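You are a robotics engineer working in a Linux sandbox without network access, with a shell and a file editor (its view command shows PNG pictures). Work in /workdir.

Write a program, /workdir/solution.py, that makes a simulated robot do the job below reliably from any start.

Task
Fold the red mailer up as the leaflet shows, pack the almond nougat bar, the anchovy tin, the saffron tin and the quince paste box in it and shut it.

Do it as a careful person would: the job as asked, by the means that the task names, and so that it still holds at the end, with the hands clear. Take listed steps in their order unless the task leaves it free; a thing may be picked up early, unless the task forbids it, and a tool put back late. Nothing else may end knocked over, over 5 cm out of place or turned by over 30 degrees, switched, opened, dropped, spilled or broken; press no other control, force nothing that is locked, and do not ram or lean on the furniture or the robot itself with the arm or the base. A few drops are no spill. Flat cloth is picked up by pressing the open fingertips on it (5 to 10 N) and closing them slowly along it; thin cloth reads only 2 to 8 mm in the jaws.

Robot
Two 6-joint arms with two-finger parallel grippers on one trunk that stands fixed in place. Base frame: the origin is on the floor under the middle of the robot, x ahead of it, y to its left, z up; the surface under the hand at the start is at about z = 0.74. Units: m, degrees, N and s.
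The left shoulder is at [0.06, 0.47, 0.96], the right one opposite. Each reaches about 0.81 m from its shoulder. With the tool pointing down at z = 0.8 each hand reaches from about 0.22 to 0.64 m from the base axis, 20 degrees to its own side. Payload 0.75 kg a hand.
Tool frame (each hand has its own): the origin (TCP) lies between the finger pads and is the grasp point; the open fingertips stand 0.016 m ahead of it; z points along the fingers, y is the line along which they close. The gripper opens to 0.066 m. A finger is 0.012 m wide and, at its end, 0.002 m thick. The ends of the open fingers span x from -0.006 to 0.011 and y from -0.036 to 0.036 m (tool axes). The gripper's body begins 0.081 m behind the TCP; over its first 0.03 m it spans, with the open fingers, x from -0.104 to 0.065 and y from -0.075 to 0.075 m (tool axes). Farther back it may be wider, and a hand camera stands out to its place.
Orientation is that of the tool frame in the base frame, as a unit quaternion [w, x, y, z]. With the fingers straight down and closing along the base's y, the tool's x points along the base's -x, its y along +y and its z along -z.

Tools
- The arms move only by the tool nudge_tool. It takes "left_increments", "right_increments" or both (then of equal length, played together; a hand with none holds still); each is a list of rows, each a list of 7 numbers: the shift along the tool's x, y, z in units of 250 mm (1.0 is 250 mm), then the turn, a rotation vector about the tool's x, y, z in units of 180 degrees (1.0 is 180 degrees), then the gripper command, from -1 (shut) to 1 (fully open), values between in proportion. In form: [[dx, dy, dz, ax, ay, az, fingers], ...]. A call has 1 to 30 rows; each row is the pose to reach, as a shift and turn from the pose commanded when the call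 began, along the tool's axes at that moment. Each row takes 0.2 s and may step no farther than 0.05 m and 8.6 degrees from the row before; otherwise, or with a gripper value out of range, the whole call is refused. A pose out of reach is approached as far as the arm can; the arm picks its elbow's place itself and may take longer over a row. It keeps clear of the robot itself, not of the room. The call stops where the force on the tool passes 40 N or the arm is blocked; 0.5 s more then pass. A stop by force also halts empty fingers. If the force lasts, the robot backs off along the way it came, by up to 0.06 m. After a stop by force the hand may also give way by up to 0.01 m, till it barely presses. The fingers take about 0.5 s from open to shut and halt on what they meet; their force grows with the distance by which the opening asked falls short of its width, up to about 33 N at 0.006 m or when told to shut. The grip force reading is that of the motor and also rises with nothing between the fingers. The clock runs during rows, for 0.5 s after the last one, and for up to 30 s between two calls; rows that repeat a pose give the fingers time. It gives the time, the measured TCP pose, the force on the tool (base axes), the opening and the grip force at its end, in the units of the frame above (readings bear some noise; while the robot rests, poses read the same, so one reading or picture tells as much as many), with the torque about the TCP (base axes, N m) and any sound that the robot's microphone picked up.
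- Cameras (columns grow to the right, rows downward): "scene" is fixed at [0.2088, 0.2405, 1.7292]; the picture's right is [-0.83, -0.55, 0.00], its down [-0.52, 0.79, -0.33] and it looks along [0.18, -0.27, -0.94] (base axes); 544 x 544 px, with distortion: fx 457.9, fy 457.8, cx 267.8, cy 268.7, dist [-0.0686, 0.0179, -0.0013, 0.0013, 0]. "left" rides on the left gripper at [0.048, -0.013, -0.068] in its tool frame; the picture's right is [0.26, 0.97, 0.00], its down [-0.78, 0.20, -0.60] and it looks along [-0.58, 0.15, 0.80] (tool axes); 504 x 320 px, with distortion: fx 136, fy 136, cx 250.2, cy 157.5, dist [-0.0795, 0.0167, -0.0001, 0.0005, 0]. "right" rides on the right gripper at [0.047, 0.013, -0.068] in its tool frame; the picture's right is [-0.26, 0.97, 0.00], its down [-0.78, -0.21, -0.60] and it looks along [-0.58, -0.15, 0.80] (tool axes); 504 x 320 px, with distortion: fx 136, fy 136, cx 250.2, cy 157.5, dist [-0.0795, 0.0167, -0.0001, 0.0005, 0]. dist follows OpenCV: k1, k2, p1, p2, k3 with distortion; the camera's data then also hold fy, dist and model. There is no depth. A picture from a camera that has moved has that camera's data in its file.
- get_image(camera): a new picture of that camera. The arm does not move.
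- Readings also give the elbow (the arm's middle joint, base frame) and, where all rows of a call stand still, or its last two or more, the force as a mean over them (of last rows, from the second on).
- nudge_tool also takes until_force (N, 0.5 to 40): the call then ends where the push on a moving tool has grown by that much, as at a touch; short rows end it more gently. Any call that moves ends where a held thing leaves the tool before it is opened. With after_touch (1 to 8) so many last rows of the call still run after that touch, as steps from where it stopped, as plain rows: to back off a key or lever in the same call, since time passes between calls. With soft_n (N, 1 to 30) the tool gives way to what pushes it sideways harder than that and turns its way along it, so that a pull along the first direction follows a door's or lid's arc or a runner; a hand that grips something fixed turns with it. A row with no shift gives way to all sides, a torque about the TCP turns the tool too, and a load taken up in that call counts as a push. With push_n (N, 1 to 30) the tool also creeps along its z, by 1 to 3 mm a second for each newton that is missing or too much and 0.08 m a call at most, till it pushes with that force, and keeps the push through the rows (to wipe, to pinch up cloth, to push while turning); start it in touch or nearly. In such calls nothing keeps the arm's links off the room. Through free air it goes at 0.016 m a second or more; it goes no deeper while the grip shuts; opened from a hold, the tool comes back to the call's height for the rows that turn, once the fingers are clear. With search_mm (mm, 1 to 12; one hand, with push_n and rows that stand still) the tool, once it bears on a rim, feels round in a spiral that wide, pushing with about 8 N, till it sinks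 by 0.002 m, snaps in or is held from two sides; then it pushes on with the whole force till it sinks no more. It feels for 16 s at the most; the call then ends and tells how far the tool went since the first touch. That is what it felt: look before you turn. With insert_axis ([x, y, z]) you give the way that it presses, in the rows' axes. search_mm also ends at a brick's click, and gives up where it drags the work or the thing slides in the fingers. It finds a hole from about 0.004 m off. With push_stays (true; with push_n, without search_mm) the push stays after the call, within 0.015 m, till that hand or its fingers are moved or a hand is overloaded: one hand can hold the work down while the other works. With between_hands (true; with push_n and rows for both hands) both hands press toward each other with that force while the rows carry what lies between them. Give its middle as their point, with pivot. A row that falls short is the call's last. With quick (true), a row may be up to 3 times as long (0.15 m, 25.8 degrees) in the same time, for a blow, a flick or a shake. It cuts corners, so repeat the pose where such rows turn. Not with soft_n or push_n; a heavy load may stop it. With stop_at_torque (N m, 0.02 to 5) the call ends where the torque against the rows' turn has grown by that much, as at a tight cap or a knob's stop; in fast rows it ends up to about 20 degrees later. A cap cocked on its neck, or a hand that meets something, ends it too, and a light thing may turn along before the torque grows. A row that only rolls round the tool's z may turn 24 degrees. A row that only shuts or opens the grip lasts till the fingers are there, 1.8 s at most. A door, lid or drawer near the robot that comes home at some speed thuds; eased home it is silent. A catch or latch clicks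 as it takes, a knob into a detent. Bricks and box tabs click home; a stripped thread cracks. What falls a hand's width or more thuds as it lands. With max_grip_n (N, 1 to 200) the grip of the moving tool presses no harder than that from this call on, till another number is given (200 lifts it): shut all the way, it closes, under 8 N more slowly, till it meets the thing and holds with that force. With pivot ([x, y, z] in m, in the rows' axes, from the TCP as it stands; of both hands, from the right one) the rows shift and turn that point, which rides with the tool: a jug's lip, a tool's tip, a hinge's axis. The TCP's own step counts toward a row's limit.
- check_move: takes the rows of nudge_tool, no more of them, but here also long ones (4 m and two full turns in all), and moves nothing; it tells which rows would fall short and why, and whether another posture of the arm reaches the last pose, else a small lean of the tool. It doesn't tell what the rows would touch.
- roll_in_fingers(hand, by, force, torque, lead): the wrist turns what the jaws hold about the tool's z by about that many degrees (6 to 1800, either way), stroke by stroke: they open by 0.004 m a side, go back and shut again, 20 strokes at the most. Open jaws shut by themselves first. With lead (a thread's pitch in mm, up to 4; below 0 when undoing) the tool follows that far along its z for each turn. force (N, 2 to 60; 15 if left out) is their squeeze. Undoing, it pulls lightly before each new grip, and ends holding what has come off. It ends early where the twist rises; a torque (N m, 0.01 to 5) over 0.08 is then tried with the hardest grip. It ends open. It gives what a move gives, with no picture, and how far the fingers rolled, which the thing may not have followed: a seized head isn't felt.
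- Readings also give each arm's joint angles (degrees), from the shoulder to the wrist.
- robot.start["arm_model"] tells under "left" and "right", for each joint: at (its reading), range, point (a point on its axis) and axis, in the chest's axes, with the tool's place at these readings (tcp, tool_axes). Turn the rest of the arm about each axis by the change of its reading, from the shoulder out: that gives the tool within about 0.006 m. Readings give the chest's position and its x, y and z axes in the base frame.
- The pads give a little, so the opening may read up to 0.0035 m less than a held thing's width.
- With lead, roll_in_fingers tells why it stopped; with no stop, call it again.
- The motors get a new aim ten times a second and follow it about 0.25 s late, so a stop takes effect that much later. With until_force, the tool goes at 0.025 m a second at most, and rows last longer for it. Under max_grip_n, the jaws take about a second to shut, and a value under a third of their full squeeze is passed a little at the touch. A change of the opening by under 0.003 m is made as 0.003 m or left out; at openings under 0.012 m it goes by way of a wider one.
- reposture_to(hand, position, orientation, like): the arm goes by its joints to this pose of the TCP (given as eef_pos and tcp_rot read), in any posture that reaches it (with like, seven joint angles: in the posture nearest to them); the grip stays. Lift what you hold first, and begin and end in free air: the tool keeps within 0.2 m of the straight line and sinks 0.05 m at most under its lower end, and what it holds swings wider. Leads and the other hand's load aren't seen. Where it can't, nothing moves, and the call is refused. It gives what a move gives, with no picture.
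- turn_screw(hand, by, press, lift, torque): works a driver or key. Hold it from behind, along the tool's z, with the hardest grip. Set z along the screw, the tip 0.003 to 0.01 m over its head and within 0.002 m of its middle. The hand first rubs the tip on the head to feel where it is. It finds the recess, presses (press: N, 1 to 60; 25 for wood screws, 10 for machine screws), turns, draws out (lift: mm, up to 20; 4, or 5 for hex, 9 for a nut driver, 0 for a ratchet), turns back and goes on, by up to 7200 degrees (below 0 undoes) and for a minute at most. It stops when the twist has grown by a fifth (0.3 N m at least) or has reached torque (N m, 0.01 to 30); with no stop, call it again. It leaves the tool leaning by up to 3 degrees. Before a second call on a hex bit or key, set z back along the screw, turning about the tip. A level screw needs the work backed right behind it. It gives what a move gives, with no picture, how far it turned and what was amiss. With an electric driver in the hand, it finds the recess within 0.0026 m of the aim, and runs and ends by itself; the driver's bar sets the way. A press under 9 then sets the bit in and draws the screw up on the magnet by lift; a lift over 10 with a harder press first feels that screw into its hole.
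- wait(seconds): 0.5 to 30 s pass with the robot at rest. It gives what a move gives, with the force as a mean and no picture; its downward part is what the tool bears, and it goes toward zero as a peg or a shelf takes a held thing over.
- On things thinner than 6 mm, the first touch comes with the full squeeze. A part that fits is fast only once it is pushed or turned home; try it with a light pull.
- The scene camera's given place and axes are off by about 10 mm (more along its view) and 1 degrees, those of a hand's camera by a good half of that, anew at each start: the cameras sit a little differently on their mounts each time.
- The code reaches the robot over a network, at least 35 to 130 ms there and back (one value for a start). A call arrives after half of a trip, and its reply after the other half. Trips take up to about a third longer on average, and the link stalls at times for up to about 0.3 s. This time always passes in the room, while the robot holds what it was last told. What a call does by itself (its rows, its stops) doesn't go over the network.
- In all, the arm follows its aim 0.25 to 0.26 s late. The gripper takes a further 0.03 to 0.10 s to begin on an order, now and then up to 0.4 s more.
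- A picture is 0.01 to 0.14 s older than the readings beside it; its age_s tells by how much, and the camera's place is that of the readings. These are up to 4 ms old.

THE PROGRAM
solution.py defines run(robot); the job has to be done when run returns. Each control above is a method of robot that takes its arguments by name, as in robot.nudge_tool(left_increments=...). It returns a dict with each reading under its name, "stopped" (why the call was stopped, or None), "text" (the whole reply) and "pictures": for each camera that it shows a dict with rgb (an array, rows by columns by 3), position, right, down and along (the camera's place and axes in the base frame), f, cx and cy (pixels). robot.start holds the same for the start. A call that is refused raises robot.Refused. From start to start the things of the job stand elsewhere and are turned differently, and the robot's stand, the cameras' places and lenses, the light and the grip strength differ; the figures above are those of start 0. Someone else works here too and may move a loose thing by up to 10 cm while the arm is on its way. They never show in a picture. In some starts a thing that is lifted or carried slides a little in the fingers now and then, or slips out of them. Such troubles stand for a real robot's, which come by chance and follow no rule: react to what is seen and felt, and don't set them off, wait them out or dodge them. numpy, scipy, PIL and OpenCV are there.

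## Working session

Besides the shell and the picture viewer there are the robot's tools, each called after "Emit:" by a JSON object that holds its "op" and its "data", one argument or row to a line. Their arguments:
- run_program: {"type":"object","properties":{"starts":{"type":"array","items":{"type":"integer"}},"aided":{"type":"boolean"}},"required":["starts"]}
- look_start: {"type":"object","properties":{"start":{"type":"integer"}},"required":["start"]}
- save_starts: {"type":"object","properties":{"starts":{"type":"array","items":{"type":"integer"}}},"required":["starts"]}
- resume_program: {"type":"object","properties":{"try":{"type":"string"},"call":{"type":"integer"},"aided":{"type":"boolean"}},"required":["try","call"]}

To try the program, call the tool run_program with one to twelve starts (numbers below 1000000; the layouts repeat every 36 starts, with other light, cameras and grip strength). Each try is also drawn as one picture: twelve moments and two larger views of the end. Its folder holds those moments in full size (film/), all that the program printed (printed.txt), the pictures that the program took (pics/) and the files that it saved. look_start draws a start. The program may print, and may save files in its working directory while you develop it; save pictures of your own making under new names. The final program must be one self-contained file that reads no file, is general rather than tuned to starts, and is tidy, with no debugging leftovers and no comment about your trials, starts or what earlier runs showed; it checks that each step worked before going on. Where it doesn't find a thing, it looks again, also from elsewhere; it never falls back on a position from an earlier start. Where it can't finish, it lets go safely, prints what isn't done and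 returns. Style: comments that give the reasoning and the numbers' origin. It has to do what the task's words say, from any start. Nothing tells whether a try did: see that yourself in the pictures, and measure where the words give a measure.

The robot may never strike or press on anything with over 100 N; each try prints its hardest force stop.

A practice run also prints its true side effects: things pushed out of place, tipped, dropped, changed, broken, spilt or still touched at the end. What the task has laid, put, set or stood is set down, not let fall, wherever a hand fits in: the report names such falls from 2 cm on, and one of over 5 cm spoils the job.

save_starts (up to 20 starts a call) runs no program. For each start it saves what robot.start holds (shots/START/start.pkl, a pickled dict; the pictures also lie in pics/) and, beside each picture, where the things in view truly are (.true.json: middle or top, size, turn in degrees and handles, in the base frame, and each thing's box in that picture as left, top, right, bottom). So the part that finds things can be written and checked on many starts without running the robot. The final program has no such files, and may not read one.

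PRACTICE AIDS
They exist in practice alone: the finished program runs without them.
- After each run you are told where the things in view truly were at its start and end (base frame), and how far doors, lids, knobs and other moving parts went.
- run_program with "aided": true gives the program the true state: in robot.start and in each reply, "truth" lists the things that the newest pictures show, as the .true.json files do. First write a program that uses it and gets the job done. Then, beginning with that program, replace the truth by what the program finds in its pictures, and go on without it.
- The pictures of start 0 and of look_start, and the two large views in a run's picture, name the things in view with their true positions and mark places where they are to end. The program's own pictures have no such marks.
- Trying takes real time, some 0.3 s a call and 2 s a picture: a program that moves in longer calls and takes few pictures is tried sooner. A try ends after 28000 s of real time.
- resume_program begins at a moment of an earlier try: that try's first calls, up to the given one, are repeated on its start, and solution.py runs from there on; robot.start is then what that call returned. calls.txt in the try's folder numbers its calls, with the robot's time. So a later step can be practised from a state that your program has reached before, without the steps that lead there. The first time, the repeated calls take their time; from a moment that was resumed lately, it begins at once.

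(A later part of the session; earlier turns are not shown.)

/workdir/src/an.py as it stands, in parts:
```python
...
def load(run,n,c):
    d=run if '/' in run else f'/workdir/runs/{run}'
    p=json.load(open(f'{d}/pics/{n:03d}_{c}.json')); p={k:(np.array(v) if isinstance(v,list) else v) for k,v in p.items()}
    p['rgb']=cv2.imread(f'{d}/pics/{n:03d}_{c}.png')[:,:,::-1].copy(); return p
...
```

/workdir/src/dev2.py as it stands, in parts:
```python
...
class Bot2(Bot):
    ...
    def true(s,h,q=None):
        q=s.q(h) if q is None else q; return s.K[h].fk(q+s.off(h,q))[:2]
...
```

```bash
cd /workdir && cat src/dev.py src/dev3.py src/a2.py src/col.py pv.py dry.py; for f in exp/f3.py exp/f4.py exp/f5.py exp/f6.py; do echo "## $f"; cat $f; done; ls runs shots
```

```text
import pickle, time, os, sys, traceback
np.set_printoptions(precision=4, suppress=True, linewidth=160)
class Spy:
    """logs every call; keeps the newest truth"""
    def __init__(s,robot):
        s.r=robot; s.start=robot.start; s.Refused=robot.Refused; s.log=[]; s.T={}; s.n=0; s.owner=None; s.seen={}
        s.note(robot.start,'start',{})
    def note(s,r,kind,kw):
        for t in r.get('truth') or []: s.T[t['name']]=t; s.seen[t['name']]=s.n
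        s.log.append(dict(n=s.n,kind=kind,kw={k:v for k,v in kw.items() if 'incr' not in k},r={k:v for k,v in r.items() if k!='pictures'},T=dict(s.T),pics=r.get('pictures') or {},
            state=None))
    def snap(s):
        if s.owner is not None:
            try: s.log[-1]['state']=pickle.dumps(s.owner.dev_state())
            except Exception as e: print('snap',e)
    def __getattr__(s,k):
        f=getattr(s.r,k)
        def g(**kw):
            (k=='get_image') and s.snap(); r=f(**kw); s.n+=1; s.note(r,k,kw)
            if r.get('stopped'): print('STOP',s.n,r['stopped'][:60])
            elif 'out of reach' in r.get('text',''): print('REACH',s.n,[(a,b) for a,b in r.items() if 'reach' in a])
            return r
        return g
def dev_state(b):
    st={k:v for k,v in b.__dict__.items() if k not in('robot','reply','left','right','mailer','views')}
    st['dev_reply']={k:v for k,v in b.reply.items() if k not in('pictures','truth')}
    return dict(st=st,left=b.left.__dict__,right=b.right.__dict__,mailer=b.mailer.__dict__ if b.mailer else None)
def dev_load(b,d):
    b.__dict__.update(d['st']); b.left.__dict__.update(d['left']); b.right.__dict__.update(d['right'])
    if d['mailer']: b.mailer=Mailer(0,0,0); b.mailer.__dict__.update(d['mailer'])
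TN={'front':'front wall','back':'back wall','lid':'lid','tuck':'tuck flap'}
for sd in('left','right'):
    for k,v in(('front ear','front ear'),('back ear','back ear'),('wing','lid wing'),('outer','outer wall'),('rim','wall top'),('inner','inner wall')): TN[f'{sd} {k}']=f'{sd} {v}'
short=lambda n:''.join(w[0] for w in n.split()).upper() if ' ' in n else n
def truth(b,tag='',since=None):
    spy=b.robot; m=spy.T.get('red mailer'); since=spy.n-3 if since is None else since; out=[]
    for k,n in TN.items():
        t=spy.T.get('red mailer '+n); e=b.mailer.folds[k]
        if t and spy.seen['red mailer '+n]>=since and (abs(t['now'])>1.5 or abs(e)>1.5): out.append(f"{short(k)} {t['now']:.0f}/{e:.0f}")
    if m: print(f"#{spy.n} {tag}: box {m['centre']} yaw {m['yaw']+90:.0f} tilt {m['tilt']} est {b.mailer.place.round(3)}",', '.join(out))
def tip(b,arm,pt,tag=''):
    m=b.mailer; p,R=b.where(arm); p2,R2=arm.pose(arm.aim); o=m.point(0,0,0)
    print(f'#{b.robot.n} {tag} at',(m.axes.T@(p+R@pt-o)/MM).round(1),'aim',(m.axes.T@(p2+R2@pt-o)/MM).round(1),'F',np.round(b.reply[arm.name+'_wrist_force']))
def peek(b,*cams):
    n=b.robot.n
    for c in cams: b.robot.get_image(camera=c)
    truth(b,'peek',n+1)
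def _snapping(f):
    def g(b,*a,**k):
        b.robot.snap(); return f(b,*a,**k)
    return g
Mover.go=_snapping(Mover.go); Mover.travel=_snapping(Mover.travel)
def run(robot):
    spy=Spy(robot); t0=time.time(); b=Job.__new__(Job) if RESUME else Job(spy); spy.owner=b; Job.dev_state=dev_state
    if RESUME:
        b.robot,b.reply,b.left,b.right=spy,spy.start,Arm.__new__(Arm),Arm.__new__(Arm)
        L=pickle.load(open(f'/workdir/runs/{RESUME[0]}/log.pkl','rb')); e=[x for x in L if x['n']==int(RESUME[1])][0]
        dev_load(b,pickle.loads(e['state'])); spy.n=e['n']; spy.T={**e['T'],**spy.T}; spy.seen={k:0 for k in spy.T}; spy.log[0]['n']=spy.n
        if 'left_eef_pos' not in b.reply: b.reply=getattr(b,'dev_reply',None) or [x['r'] for x in L if x['n']<=spy.n and 'left_eef_pos' in x['r']][-1]
    try: main(b)
    except SystemExit: pass
    except Exception: print(traceback.format_exc()[-700:])
    finally:
        spy.snap(); pickle.dump(spy.log,open('log.pkl','wb')); print('real',round(time.time()-t0))
HULL=np.array([(x,y,z) for x in(-25,25) for y in(-78,78) for z in(-69,-94)]+[(65,y,z) for y in(-35,35) for z in(-65,-100)]+[(-104,y,z) for y in(-30,30) for z in(-85,-115)]+[(x,y,-39) for x in(-26,30) for y in(-29,29)])*MM
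def clear(p,R): return ((HULL@R.T+p)[:,2].min()-TABLE)/MM
def grip_on(m,name,tipflat,Rflat,pt=TIP):
    Rs,ts=m.frames()[:2]; i=NAMES.index(name); R=Rs[i]@Rflat
    return Rs[i]@(vec(*tipflat)*MM)+ts[i]-R@pt,R
def ang(b,n): return b.robot.T['red mailer '+TN[n]]['now']
import glob,pickle,os,sys,time,json
exec(''.join(open(f).read() for f in sorted(glob.glob('/workdir/p/*.py'))))
np.set_printoptions(precision=2, suppress=True, linewidth=170)
def LOG(run):
    if run=='.': run=sorted(os.listdir('/workdir/runs'))[-1]
    return pickle.load(open(f'/workdir/runs/{run}/log.pkl','rb'))
def sv(n,im): cv2.imwrite(f'/workdir/v/{n}.png',np.ascontiguousarray(im[:,:,::-1]))
def grid(ims,n):
    h=max(i.shape[0] for i in ims); w=max(i.shape[1] for i in ims)
    ims=[np.pad(i,((0,h-i.shape[0]),(0,w-i.shape[1]),(0,0))) for i in ims]
    while len(ims)%n: ims.append(ims[0]*0)
    return np.vstack([np.hstack(ims[i:i+n]) for i in range(0,len(ims),n)])
def overlay(v,m,k=1.5,txt=''):
    im=cv2.resize(v.rgb,None,fx=k,fy=k,interpolation=cv2.INTER_CUBIC)
    o,f,off,P,g=v.match(m,2)
    for u,ok in zip(v.project(P),f&(abs(off)<1.5)): cv2.circle(im,tuple(((u+.5)*k-.5).round().astype(int)),1,(0,255,0) if ok else (0,0,255),-1)
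    cv2.putText(im,txt,(4,16),0,.55,(255,255,0),2); return im
exec(open('/workdir/src/dev3.py').read().split('def _snapping')[0]); exec('HULL='+open('/workdir/src/dev3.py').read().split('HULL=')[1])
def state(L,n):
    e=[x for x in L if x['n']<=n and x['state']][-1]; b=Job.__new__(Job); b.left,b.right=Arm.__new__(Arm),Arm.__new__(Arm); dev_load(b,pickle.loads(e['state']))
    b.reply=[x['r'] for x in L if x['n']<=n and 'left_eef_pos' in x['r']][-1]; return b
def views(L,*ns):
    out=[]
    for n in ns:
        e=[x for x in L if x['n']==n][0]; b=state(L,n); c=list(e['pics'])[0]
        class Rb:
            def get_image(s,camera): return dict(pictures=e['pics'])
        b.robot=Rb(); out.append(b.view(getattr(b,c,None) if c!='scene' else None))
    return out
def tfolds(L,n):
    T=[x for x in L if x['n']==n][0]['T']; m=T['red mailer']
    return Mailer(*m['centre'][:2],m['yaw']+90).copy(**{k:T['red mailer '+v]['now'] for k,v in TN.items() if 'red mailer '+v in T})
def fs(m): return f'{m.place.round(3).tolist()} '+', '.join(f'{short(k)} {v:.0f}' for k,v in m.folds.items() if abs(v)>1.5)
exec(open('/workdir/src/col.py').read())
# offline clearance of the gripper against the mailer's panels (mm)
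def _box(x,y,z,d=6):
    g=np.stack(np.meshgrid(*[np.linspace(a,b,max(2,int(abs(b-a)/d)+1)) for a,b in(x,y,z)],indexing='ij'),-1)
    m=np.ones(g.shape[:3],bool); m[1:-1,1:-1,1:-1]=False; return g[m]
def parts(f,hand=1):
    g=33*(1+f)/2; P={}
    for s in(1,-1):
        pts=[]
        for z in np.arange(16,-70,-3.):
            k=min(1,(16-z)/55); pts.append(_box((-2.5-23.5*k,7.5+22.5*k),(s*g,s*(g+2+26*k)),(z,z),4))
        P['f+' if s>0 else 'f-']=np.vstack(pts)
    P['rail']=_box((-25,25),(-78,78),(-69,-94)); P['cube']=_box((25,65),(-13*hand-12,-13*hand+12),(-58,-95))
    P['wrist']=_box((-30,30),(-40,40),(-94,-210)); P['d405']=np.vstack([_box((-104,-55),(-25,25),(-81,-135)),_box((-60,0),(-15,15),(-110,-150))])
    return P
_D=[ndimage.distance_transform_edt(np.pad(PANEL_MAP[::4,::4]!=i+1,100,constant_values=True)) for i in range(len(NAMES))]
def gaps(m,p,R,f,skip=(),hand=1,limit=12):
    out={}; Rs,ts=m.frames()[:2]
    for k,pts in parts(f,hand).items():
        W=pts*MM@R.T+p; z=(W[:,2].min()-TABLE)/MM
        if z<limit: out[k,'table']=z
        for i,n in enumerate(NAMES):
            if (k[0]=='f' and n in skip): continue
            Lc=(W-ts[i])@Rs[i]/MM; c=np.round(Lc[:,:2]-GRID_ORIGIN+100).astype(int).clip(0,np.array(_D[i].shape)-1); d2=_D[i][c[:,0],c[:,1]]
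            d=np.hypot(d2,Lc[:,2]).min()-1.3; ins=Lc[d2==0,2]
            if len(ins) and ins.min()<0<ins.max(): d=-min(-ins.min(),ins.max())-1.3
            if d<limit and not(abs(Rs[i][2,2])>.999 and ts[i][2]<TABLE+.003): out[k,short(n)]=d
    return ' '.join(f'{a}/{b}:{v:.0f}' for (a,b),v in out.items())
ARM={h:Arm(pickle.load(open('/workdir/shots/0/start.pkl','rb')),h) for h in('left','right')}
def qs(h,p,R,fl=False):
    q=ARM[h].posture(p,R,fl); return None if q is None else np.degrees(q).round().astype(int).tolist()
def minx(p,R,f=1): W=np.vstack(list(parts(f).values()))*MM@R.T+p; W=W[W[:,2]<.87]; return round(W[:,0].min(),3)
#!/usr/bin/env python3
import sys; sys.path.insert(0,'/workdir/src')
from an import *
run=sorted(os.listdir('/workdir/runs'))[-1] if sys.argv[1]=='.' else sys.argv[1]
L=LOG(run); want=[int(a) for a in sys.argv[2:]]; ims=[]
for e in L[1:]:
    for c,p in e['pics'].items():
        if want and e['n'] not in want: continue
        im=p['rgb'].copy()
        if c=='scene':
            m=e['T'].get('red mailer'); u=proj(p,np.array(m['centre'])+A(0.03,0,.03)) if m else A(272,272)
            x=int(np.clip(u[0]-126,0,544-252)); y=int(np.clip(u[1]-80,0,544-160)); im=cv2.resize(im[y:y+160,x:x+252],None,fx=2,fy=2,interpolation=cv2.INTER_CUBIC)
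        cv2.putText(im,f"{e['n']} {c}",(4,16),0,0.55,(255,255,0),2); ims.append(im)
sv('a',grid(ims,3 if len(ims)!=4 else 2))
#!/usr/bin/env python3
"""dry.py START...: run solution.py on a kinematic stand-in (catches reach errors and typos)"""
import sys,pickle,json,os,numpy as np
sys.path.insert(0,'/workdir'); import solution as S
class Fake:
    class Refused(Exception): pass
    def __init__(s,n):
        s.start=pickle.load(open(f'/workdir/shots/{n}/start.pkl','rb')); T={}
        for c in('scene','left','right'):
            for t in json.load(open(f'/workdir/shots/{n}/pics/000_{c}.true.json'))['things']: T[t['name']]=t
        s.start['truth']=list(T.values()); s.r=dict(s.start); s.r['stopped']=None; s.r['text']=''; s.A={h:S.Arm(s.start,h) for h in('left','right')}; s.t=0
    def put(s,h,p,R,q=None):
        a=s.A[h]; q=a.solve(p,R,a.aim if q is None else q); a.aim=q; a.commanded=(p,R)
        s.r=dict(s.r); s.r[h+'_eef_pos']=list(p); s.r[h+'_tcp_rot']=S.to_quat(R); s.r[h+'_joint angles']=list(np.insert(np.degrees(q),2,0)); s.r['time']=s.t
    def nudge_tool(s,**k):
        for h in s.A:
            rows=k.get(h+'_increments')
            if rows:
                p,R=s.A[h].commanded; assert len(rows)<=30
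                for r in rows: r=np.array(r); s.put(h,p+R@r[:3]*.25,R@S.rotation(r[3:6]*np.pi))
                n=len(rows); s.r[h+'_grip_width']=.033*(r[6]+1)
        s.t+=.2*n+.6; return s.r
    def reposture_to(s,hand,position,orientation,like=None):
        s.t+=2; s.put(hand,np.array(position),S.from_quat(orientation),np.radians(like)[S.JOINTS]); return s.r
    def get_image(s,camera): return dict(pictures={camera:s.start['pictures'][camera]})
    def wait(s,seconds): s.t+=seconds; return s.r
os.chdir('/tmp')
for n in sys.argv[1:]:
    f=Fake(int(n)); m=[t for t in f.start["truth"] if t["name"]=="red mailer"][0]; S.Job.settle_in=lambda b:(setattr(b,"mailer",S.Mailer(*m["centre"][:2],m["yaw"]+90)),b.park(b.left,b.right)); S.Job.look=lambda *a,**k:None; S.run(f); print('start',n,'sim time',round(f.t))
## exp/f3.py
def peel(b,arm,name,edge,inward,radius,side,tilt=18,N=5,top=(20,40,60)):
    R=tool_frame(inward*sind(tilt)-Z*cosd(tilt),-side*inward); pt=pad(side)
    W=lambda d,z:b.at(edge+inward*d+Z*z,R,pt,1)
    b.go({arm:[W(-5,14)]},hold=0)
    b.go({arm:[W(-4,6),W(-4,-1.5)]},step=.005); z0=b.felt(arm,pt)[2]; b.go({arm:[W(-4,10)]},hold=0)
    b.go({arm:[W(-4,z0+2.5)]},step=.004); e=b.felt(arm,pt)[2]-z0-2.5
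    b.go({arm:[W(-4,z0-e-.2)]},step=.002)
    inw=b.mailer.axes@inward; t=unit(np.cross(Z,W(0,0)[0]-arm.shoulder)); t*=np.sign(t@inw)
    P=lambda d,z,F:(*arm.pressing(*W(d,z)[:2],F,pt),1)
    b.go({arm:[P(-4,z0-e-.2,t*(N+1))]},step=.003); tip(b,arm,pt,'pushed')
    a0=0
    for a1 in top:
        b.go({arm:[P(radius*(1-cosd(a)),z0+radius*sind(a),N*(t*cosd(a)-Z*sind(a)*.5)) for a in range(a0+4,a1+1,4)]},step=.003); a0=a1; tip(b,arm,pt,f'{a1} ear {ang(b,name)}')
def main(b):
    L,Rr=b.left,b.right
    peel(b,L,'left back ear',vec(80,149.7,0),-Y,55,1); peek(b,'left')
## exp/f4.py
def main(b):
    L,Rr=b.left,b.right; m=b.mailer
    d=28; Rf=tool_frame(-Y*cosd(d)-X*sind(d),-Z)
    G=lambda w,e,pt,f,up=0:(lambda p,R:(p+Z*up,R,f))(*grip_on(m.copy(**{'back':w,'left back ear':e}),'left back ear',(76,112,0),Rf,pt))
    p,R=L.pose(L.aim); b.go({L:[(p+m.axes@vec(0,.05,.005),R,1)]},step=.015)
    p,R,_=G(0,55,pad(1)-Y*.0013,1)
    b.go({L:[(p+m.axes@vec(0,.06,0),R,1)]}); peek(b,'left')
    b.go({L:[(p,R,1)]},step=.008); peek(b,'left')
    b.go({L:[G(0,55,pad(1,.033*(1+f))-Y*.0013,f) for f in np.linspace(.8,-.9,8)]+[G(0,55,TIP,-1)]},hold=2); peek(b,'left'); print(b.reply['left_grip_width'])
    b.let_up(Rr)
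    for w,e,up in((0,55,.03),(30,45,0),(60,35,.0),(90,0,.012),(95,-20,0.012)):
        b.go({L:[G(w,e,TIP,-1,up)]}); print(w,e,up,b.reply['left_grip_width']); peek(b,'left','right','scene')
    b.go({L:[G(95,-20,TIP,-1,.08)]}); peek(b,'left','right','scene')
## exp/f5.py
def main(b):
    L,Rr=b.left,b.right; b.holder=True
    b.go({L:[b.at(vec(-80,160,40),tool_frame(-Z,Y),pad(1))]},hold=0)
    b.peel(L,vec(-80,149.7,0),-Y,55,1); peek(b,'left')
    b.peel(L,vec(80,149.7,0),-Y,55,1) if 0 else None
    b.go({L:[b.at(vec(80,160,60),tool_frame(-Z,Y),pad(1))]},hold=0)
    b.peel(L,vec(80,149.7,0),-Y,55,1); b.rise(L,.16); peek(b,'left')
    b.fold_wall('back',vec(.40,.17,0)); peek(b,'left','scene')
## exp/f6.py
def main(b):
    L,Rr=b.left,b.right; b.holder=True
    b.look([L,None],{'back':12,'left back ear':20},.02); truth(b)
    b.hold_down(Rr,-10,-150); tip(b,Rr,TIP,'hold')
    b.travel({L:b.at(vec(-80,160,130),tool_frame(-Z-Y*.3,Y),pad(1),1)})
    b.go({L:[b.at(vec(-80,160,40),tool_frame(-Z-Y*.3,Y),pad(1))]}); b.look([L]); truth(b)
    b.peel(L,vec(-80,149.7,0),-Y,55,1); b.rise(L,.16); b.mailer.folds['left front ear']=25; b.look([L],{'left front ear':20}); truth(b)
    b.fold_wall('front',vec(.40,.17,0)); truth(b)
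runs:
003_start5
004_start5
005_start5
006_start5
007_start5
008_start5
009_start5
010_start5
011_start5
012_start5
012_start6
012_start7
013_start0
013_start12
013_start13
013_start24
013_start5
013_start6
014_start0
014_start13
014_start5
015_start0
016_start0
017_start0
018_start0
019_start0
020_start0
021_start0
022_start0

shots:
0
1
10
11
12
13
14
15
16
17
18
19
2
20
21
22
23
24
25
26
27
28
29
3
30
31
32
33
34
35
4
5
6
7
8
9
```

View /workdir/start0/pics/000_scene.png

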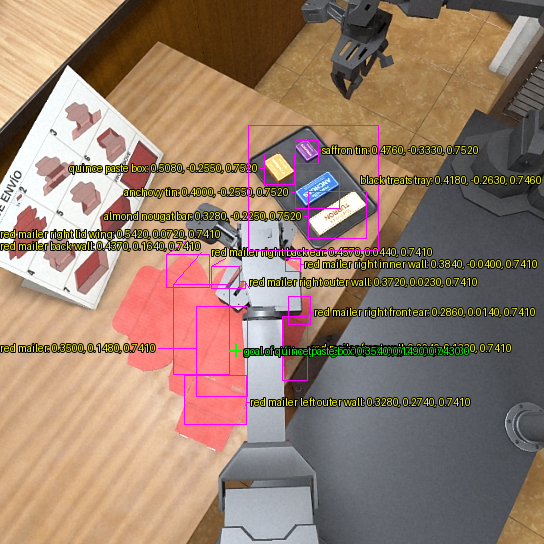

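```bash
cd /workdir && ls v runs/022_start0 runs/022_start0/* | head -120; cat runs/022_start0/printed.txt; python3 - <<'E'
import json
d=json.load(open('/workdir/start0/pics/000_scene.true.json')) if __import__('os').path.exists('/workdir/start0/pics/000_scene.true.json') else json.load(open('/workdir/shots/0/pics/000_scene.true.json'))
for t in d['things']: print({k:v for k,v in t.items() if k!='box'})
E
```

```text
runs/022_start0/calls.txt
runs/022_start0/film.png
runs/022_start0/log.pkl
runs/022_start0/printed.txt
runs/022_start0/solution.py

runs/022_start0:
calls.txt
film
film.png
log.pkl
pics
printed.txt
solution.py

runs/022_start0/film:
00_81s.png
01_97s.png
02_110s.png
03_116s.png
04_130s.png
05_147s.png
06_156s.png
07_165s.png
08_186s.png
09_196s.png
10_213s.png
11_220s.png

runs/022_start0/pics:
109_scene.json
109_scene.png
110_left.json
110_left.png
111_scene.json
111_scene.png
119_left.json
119_left.png
132_left.json
132_left.png
146_left.json
146_left.png
147_scene.json
147_scene.png
150_left.json
150_left.png
151_scene.json
151_scene.png

v:
a.png
b.png
cal5.pkl
leaf.png
m0.png
m1.png
m2.png
#87 : box [0.377, 0.187, 0.741] yaw -7 tilt 0 est [ 0.383  0.186 -7.851] back 74/74, LBE -3/-3
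#90 hold at [ -13.  -146.7    3.6] aim [ -12.1 -154.5  -14.6] F [ -6. -11.  16.]
#94 : box [0.377, 0.189, 0.741] yaw -7 tilt 0 est [ 0.384  0.188 -7.813] back 74/74, RBE -7/0
#100 pushed table 1.7 at [-86.7 148.9   1.7] aim [-90.2 141.7   1.7] F [2. 5. 2.]
#105 : box [0.376, 0.189, 0.742] yaw -7 tilt 0 est [ 0.383  0.188 -7.113] back 74/73, LFE 30/28, RBE -7/0
REACH 108 [('left hand out of reach, approached as far as the arm can', "row 3 (row 3: the arm would meet the robot's body; short by 0.02 m and 0.0 degrees)")]
REACH 109 [('left hand out of reach, approached as far as the arm can', "row 1 (row 1: the arm would meet the robot's body; short by 0.013 m and 1.0 degrees)")]
REACH 110 [('left hand out of reach, approached as far as the arm can', "row 1 (row 1: the arm would meet the robot's body; short by 0.039 m and 1.0 degrees)")]
width 0.033
STOP 114 stopped in row 3 (left hand): the force on the tool passed i
#118 peek: box [0.377, 0.188, 0.741] yaw -8 tilt 0 est [ 0.383  0.188 -7.113] back 65/73, LFE 30/28, LBE -3/-3
0.0 [-6.8, 1.6, 3.9]
#122 : box [0.377, 0.188, 0.741] yaw -8 tilt 0 est [ 0.382  0.187 -8.525] front 0/5, back 65/65, LFE 30/1, LBE -3/-3
real 288
{'name': 'red mailer', 'centre': [0.35, 0.148, 0.741], 'size': [0.196, 0.118, 0.003], 'yaw': -80.0, 'tilt': 0, 'foot_top_z': [0.74, 0.743]}
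{'name': 'almond nougat bar', 'centre': [0.328, -0.225, 0.752], 'size': [0.135, 0.046, 0.017], 'yaw': 67.0, 'tilt': 0, 'foot_top_z': [0.744, 0.761]}
{'name': 'red mailer inside', 'top': [0.354, 0.149, 0.743], 'size': [0.152, 0.091], 'yaw': -80.0}
{'name': 'anchovy tin', 'centre': [0.4, -0.255, 0.752], 'size': [0.1, 0.046, 0.017], 'yaw': 67.0, 'tilt': 0, 'foot_top_z': [0.744, 0.761]}
{'name': 'saffron tin', 'centre': [0.476, -0.333, 0.752], 'size': [0.052, 0.036, 0.016], 'yaw': 157.0, 'tilt': 0, 'foot_top_z': [0.744, 0.76]}
{'name': 'quince paste box', 'centre': [0.508, -0.255, 0.752], 'size': [0.064, 0.046, 0.017], 'yaw': 157.0, 'tilt': 0, 'foot_top_z': [0.744, 0.761]}
{'name': 'red mailer right outer wall', 'centre': [0.372, 0.023, 0.741], 'moves': 'turns', 'axis': [-0.98, -0.18, 0.0], 'pivot': [0.367, 0.052, 0.741], 'now': -0.0, 'shut_open': [90.0, 0.0]}
{'name': 'red mailer right front ear', 'centre': [0.286, 0.014, 0.741], 'handles': [[0.293, -0.006, 0.741]], 'moves': 'turns', 'axis': [-0.98, -0.18, 0.0], 'pivot': [0.279, 0.039, 0.741], 'now': -0.0, 'shut_open': [90.0, 0.0]}
{'name': 'red mailer right wall top', 'centre': [0.378, -0.009, 0.741], 'moves': 'turns', 'axis': [-0.98, -0.18, 0.0], 'pivot': [0.377, -0.006, 0.741], 'now': 0.0, 'shut_open': [90.0, 0.0]}
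{'name': 'red mailer front wall', 'centre': [0.264, 0.133, 0.741], 'moves': 'turns', 'axis': [-0.18, 0.98, 0.0], 'pivot': [0.292, 0.138, 0.741], 'now': 0.0, 'shut_open': [90.0, 0.0]}
{'name': 'red mailer right back ear', 'centre': [0.457, 0.044, 0.741], 'handles': [[0.456, 0.023, 0.741]], 'moves': 'turns', 'axis': [-0.98, -0.18, 0.0], 'pivot': [0.454, 0.07, 0.741], 'now': 0.0, 'shut_open': [90.0, 0.0]}
{'name': 'red mailer right inner wall', 'centre': [0.384, -0.04, 0.741], 'handles': [[0.387, -0.061, 0.741]], 'moves': 'turns', 'axis': [-0.98, -0.18, 0.0], 'pivot': [0.379, -0.012, 0.741], 'now': 0.0, 'shut_open': [90.0, 0.0]}
{'name': 'red mailer back wall', 'centre': [0.437, 0.164, 0.741], 'moves': 'turns', 'axis': [0.18, -0.98, 0.0], 'pivot': [0.408, 0.159, 0.741], 'now': -0.0, 'shut_open': [90.0, 0.0]}
{'name': 'black treats tray', 'centre': [0.418, -0.263, 0.746], 'size': [0.19, 0.29, 0.013], 'yaw': 67.0, 'tilt': 0, 'foot_top_z': [0.74, 0.753]}
{'name': 'red mailer left outer wall', 'centre': [0.328, 0.274, 0.741], 'moves': 'turns', 'axis': [0.98, 0.18, 0.0], 'pivot': [0.333, 0.245, 0.741], 'now': -0.0, 'shut_open': [90.0, 0.0]}
{'name': 'red mailer right lid wing', 'centre': [0.542, 0.072, 0.741], 'handles': [[0.558, 0.055, 0.741]], 'moves': 'turns', 'axis': [-0.98, -0.18, 0.0], 'pivot': [0.535, 0.093, 0.741], 'now': 0.0, 'shut_open': [90.0, 0.0]}
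```

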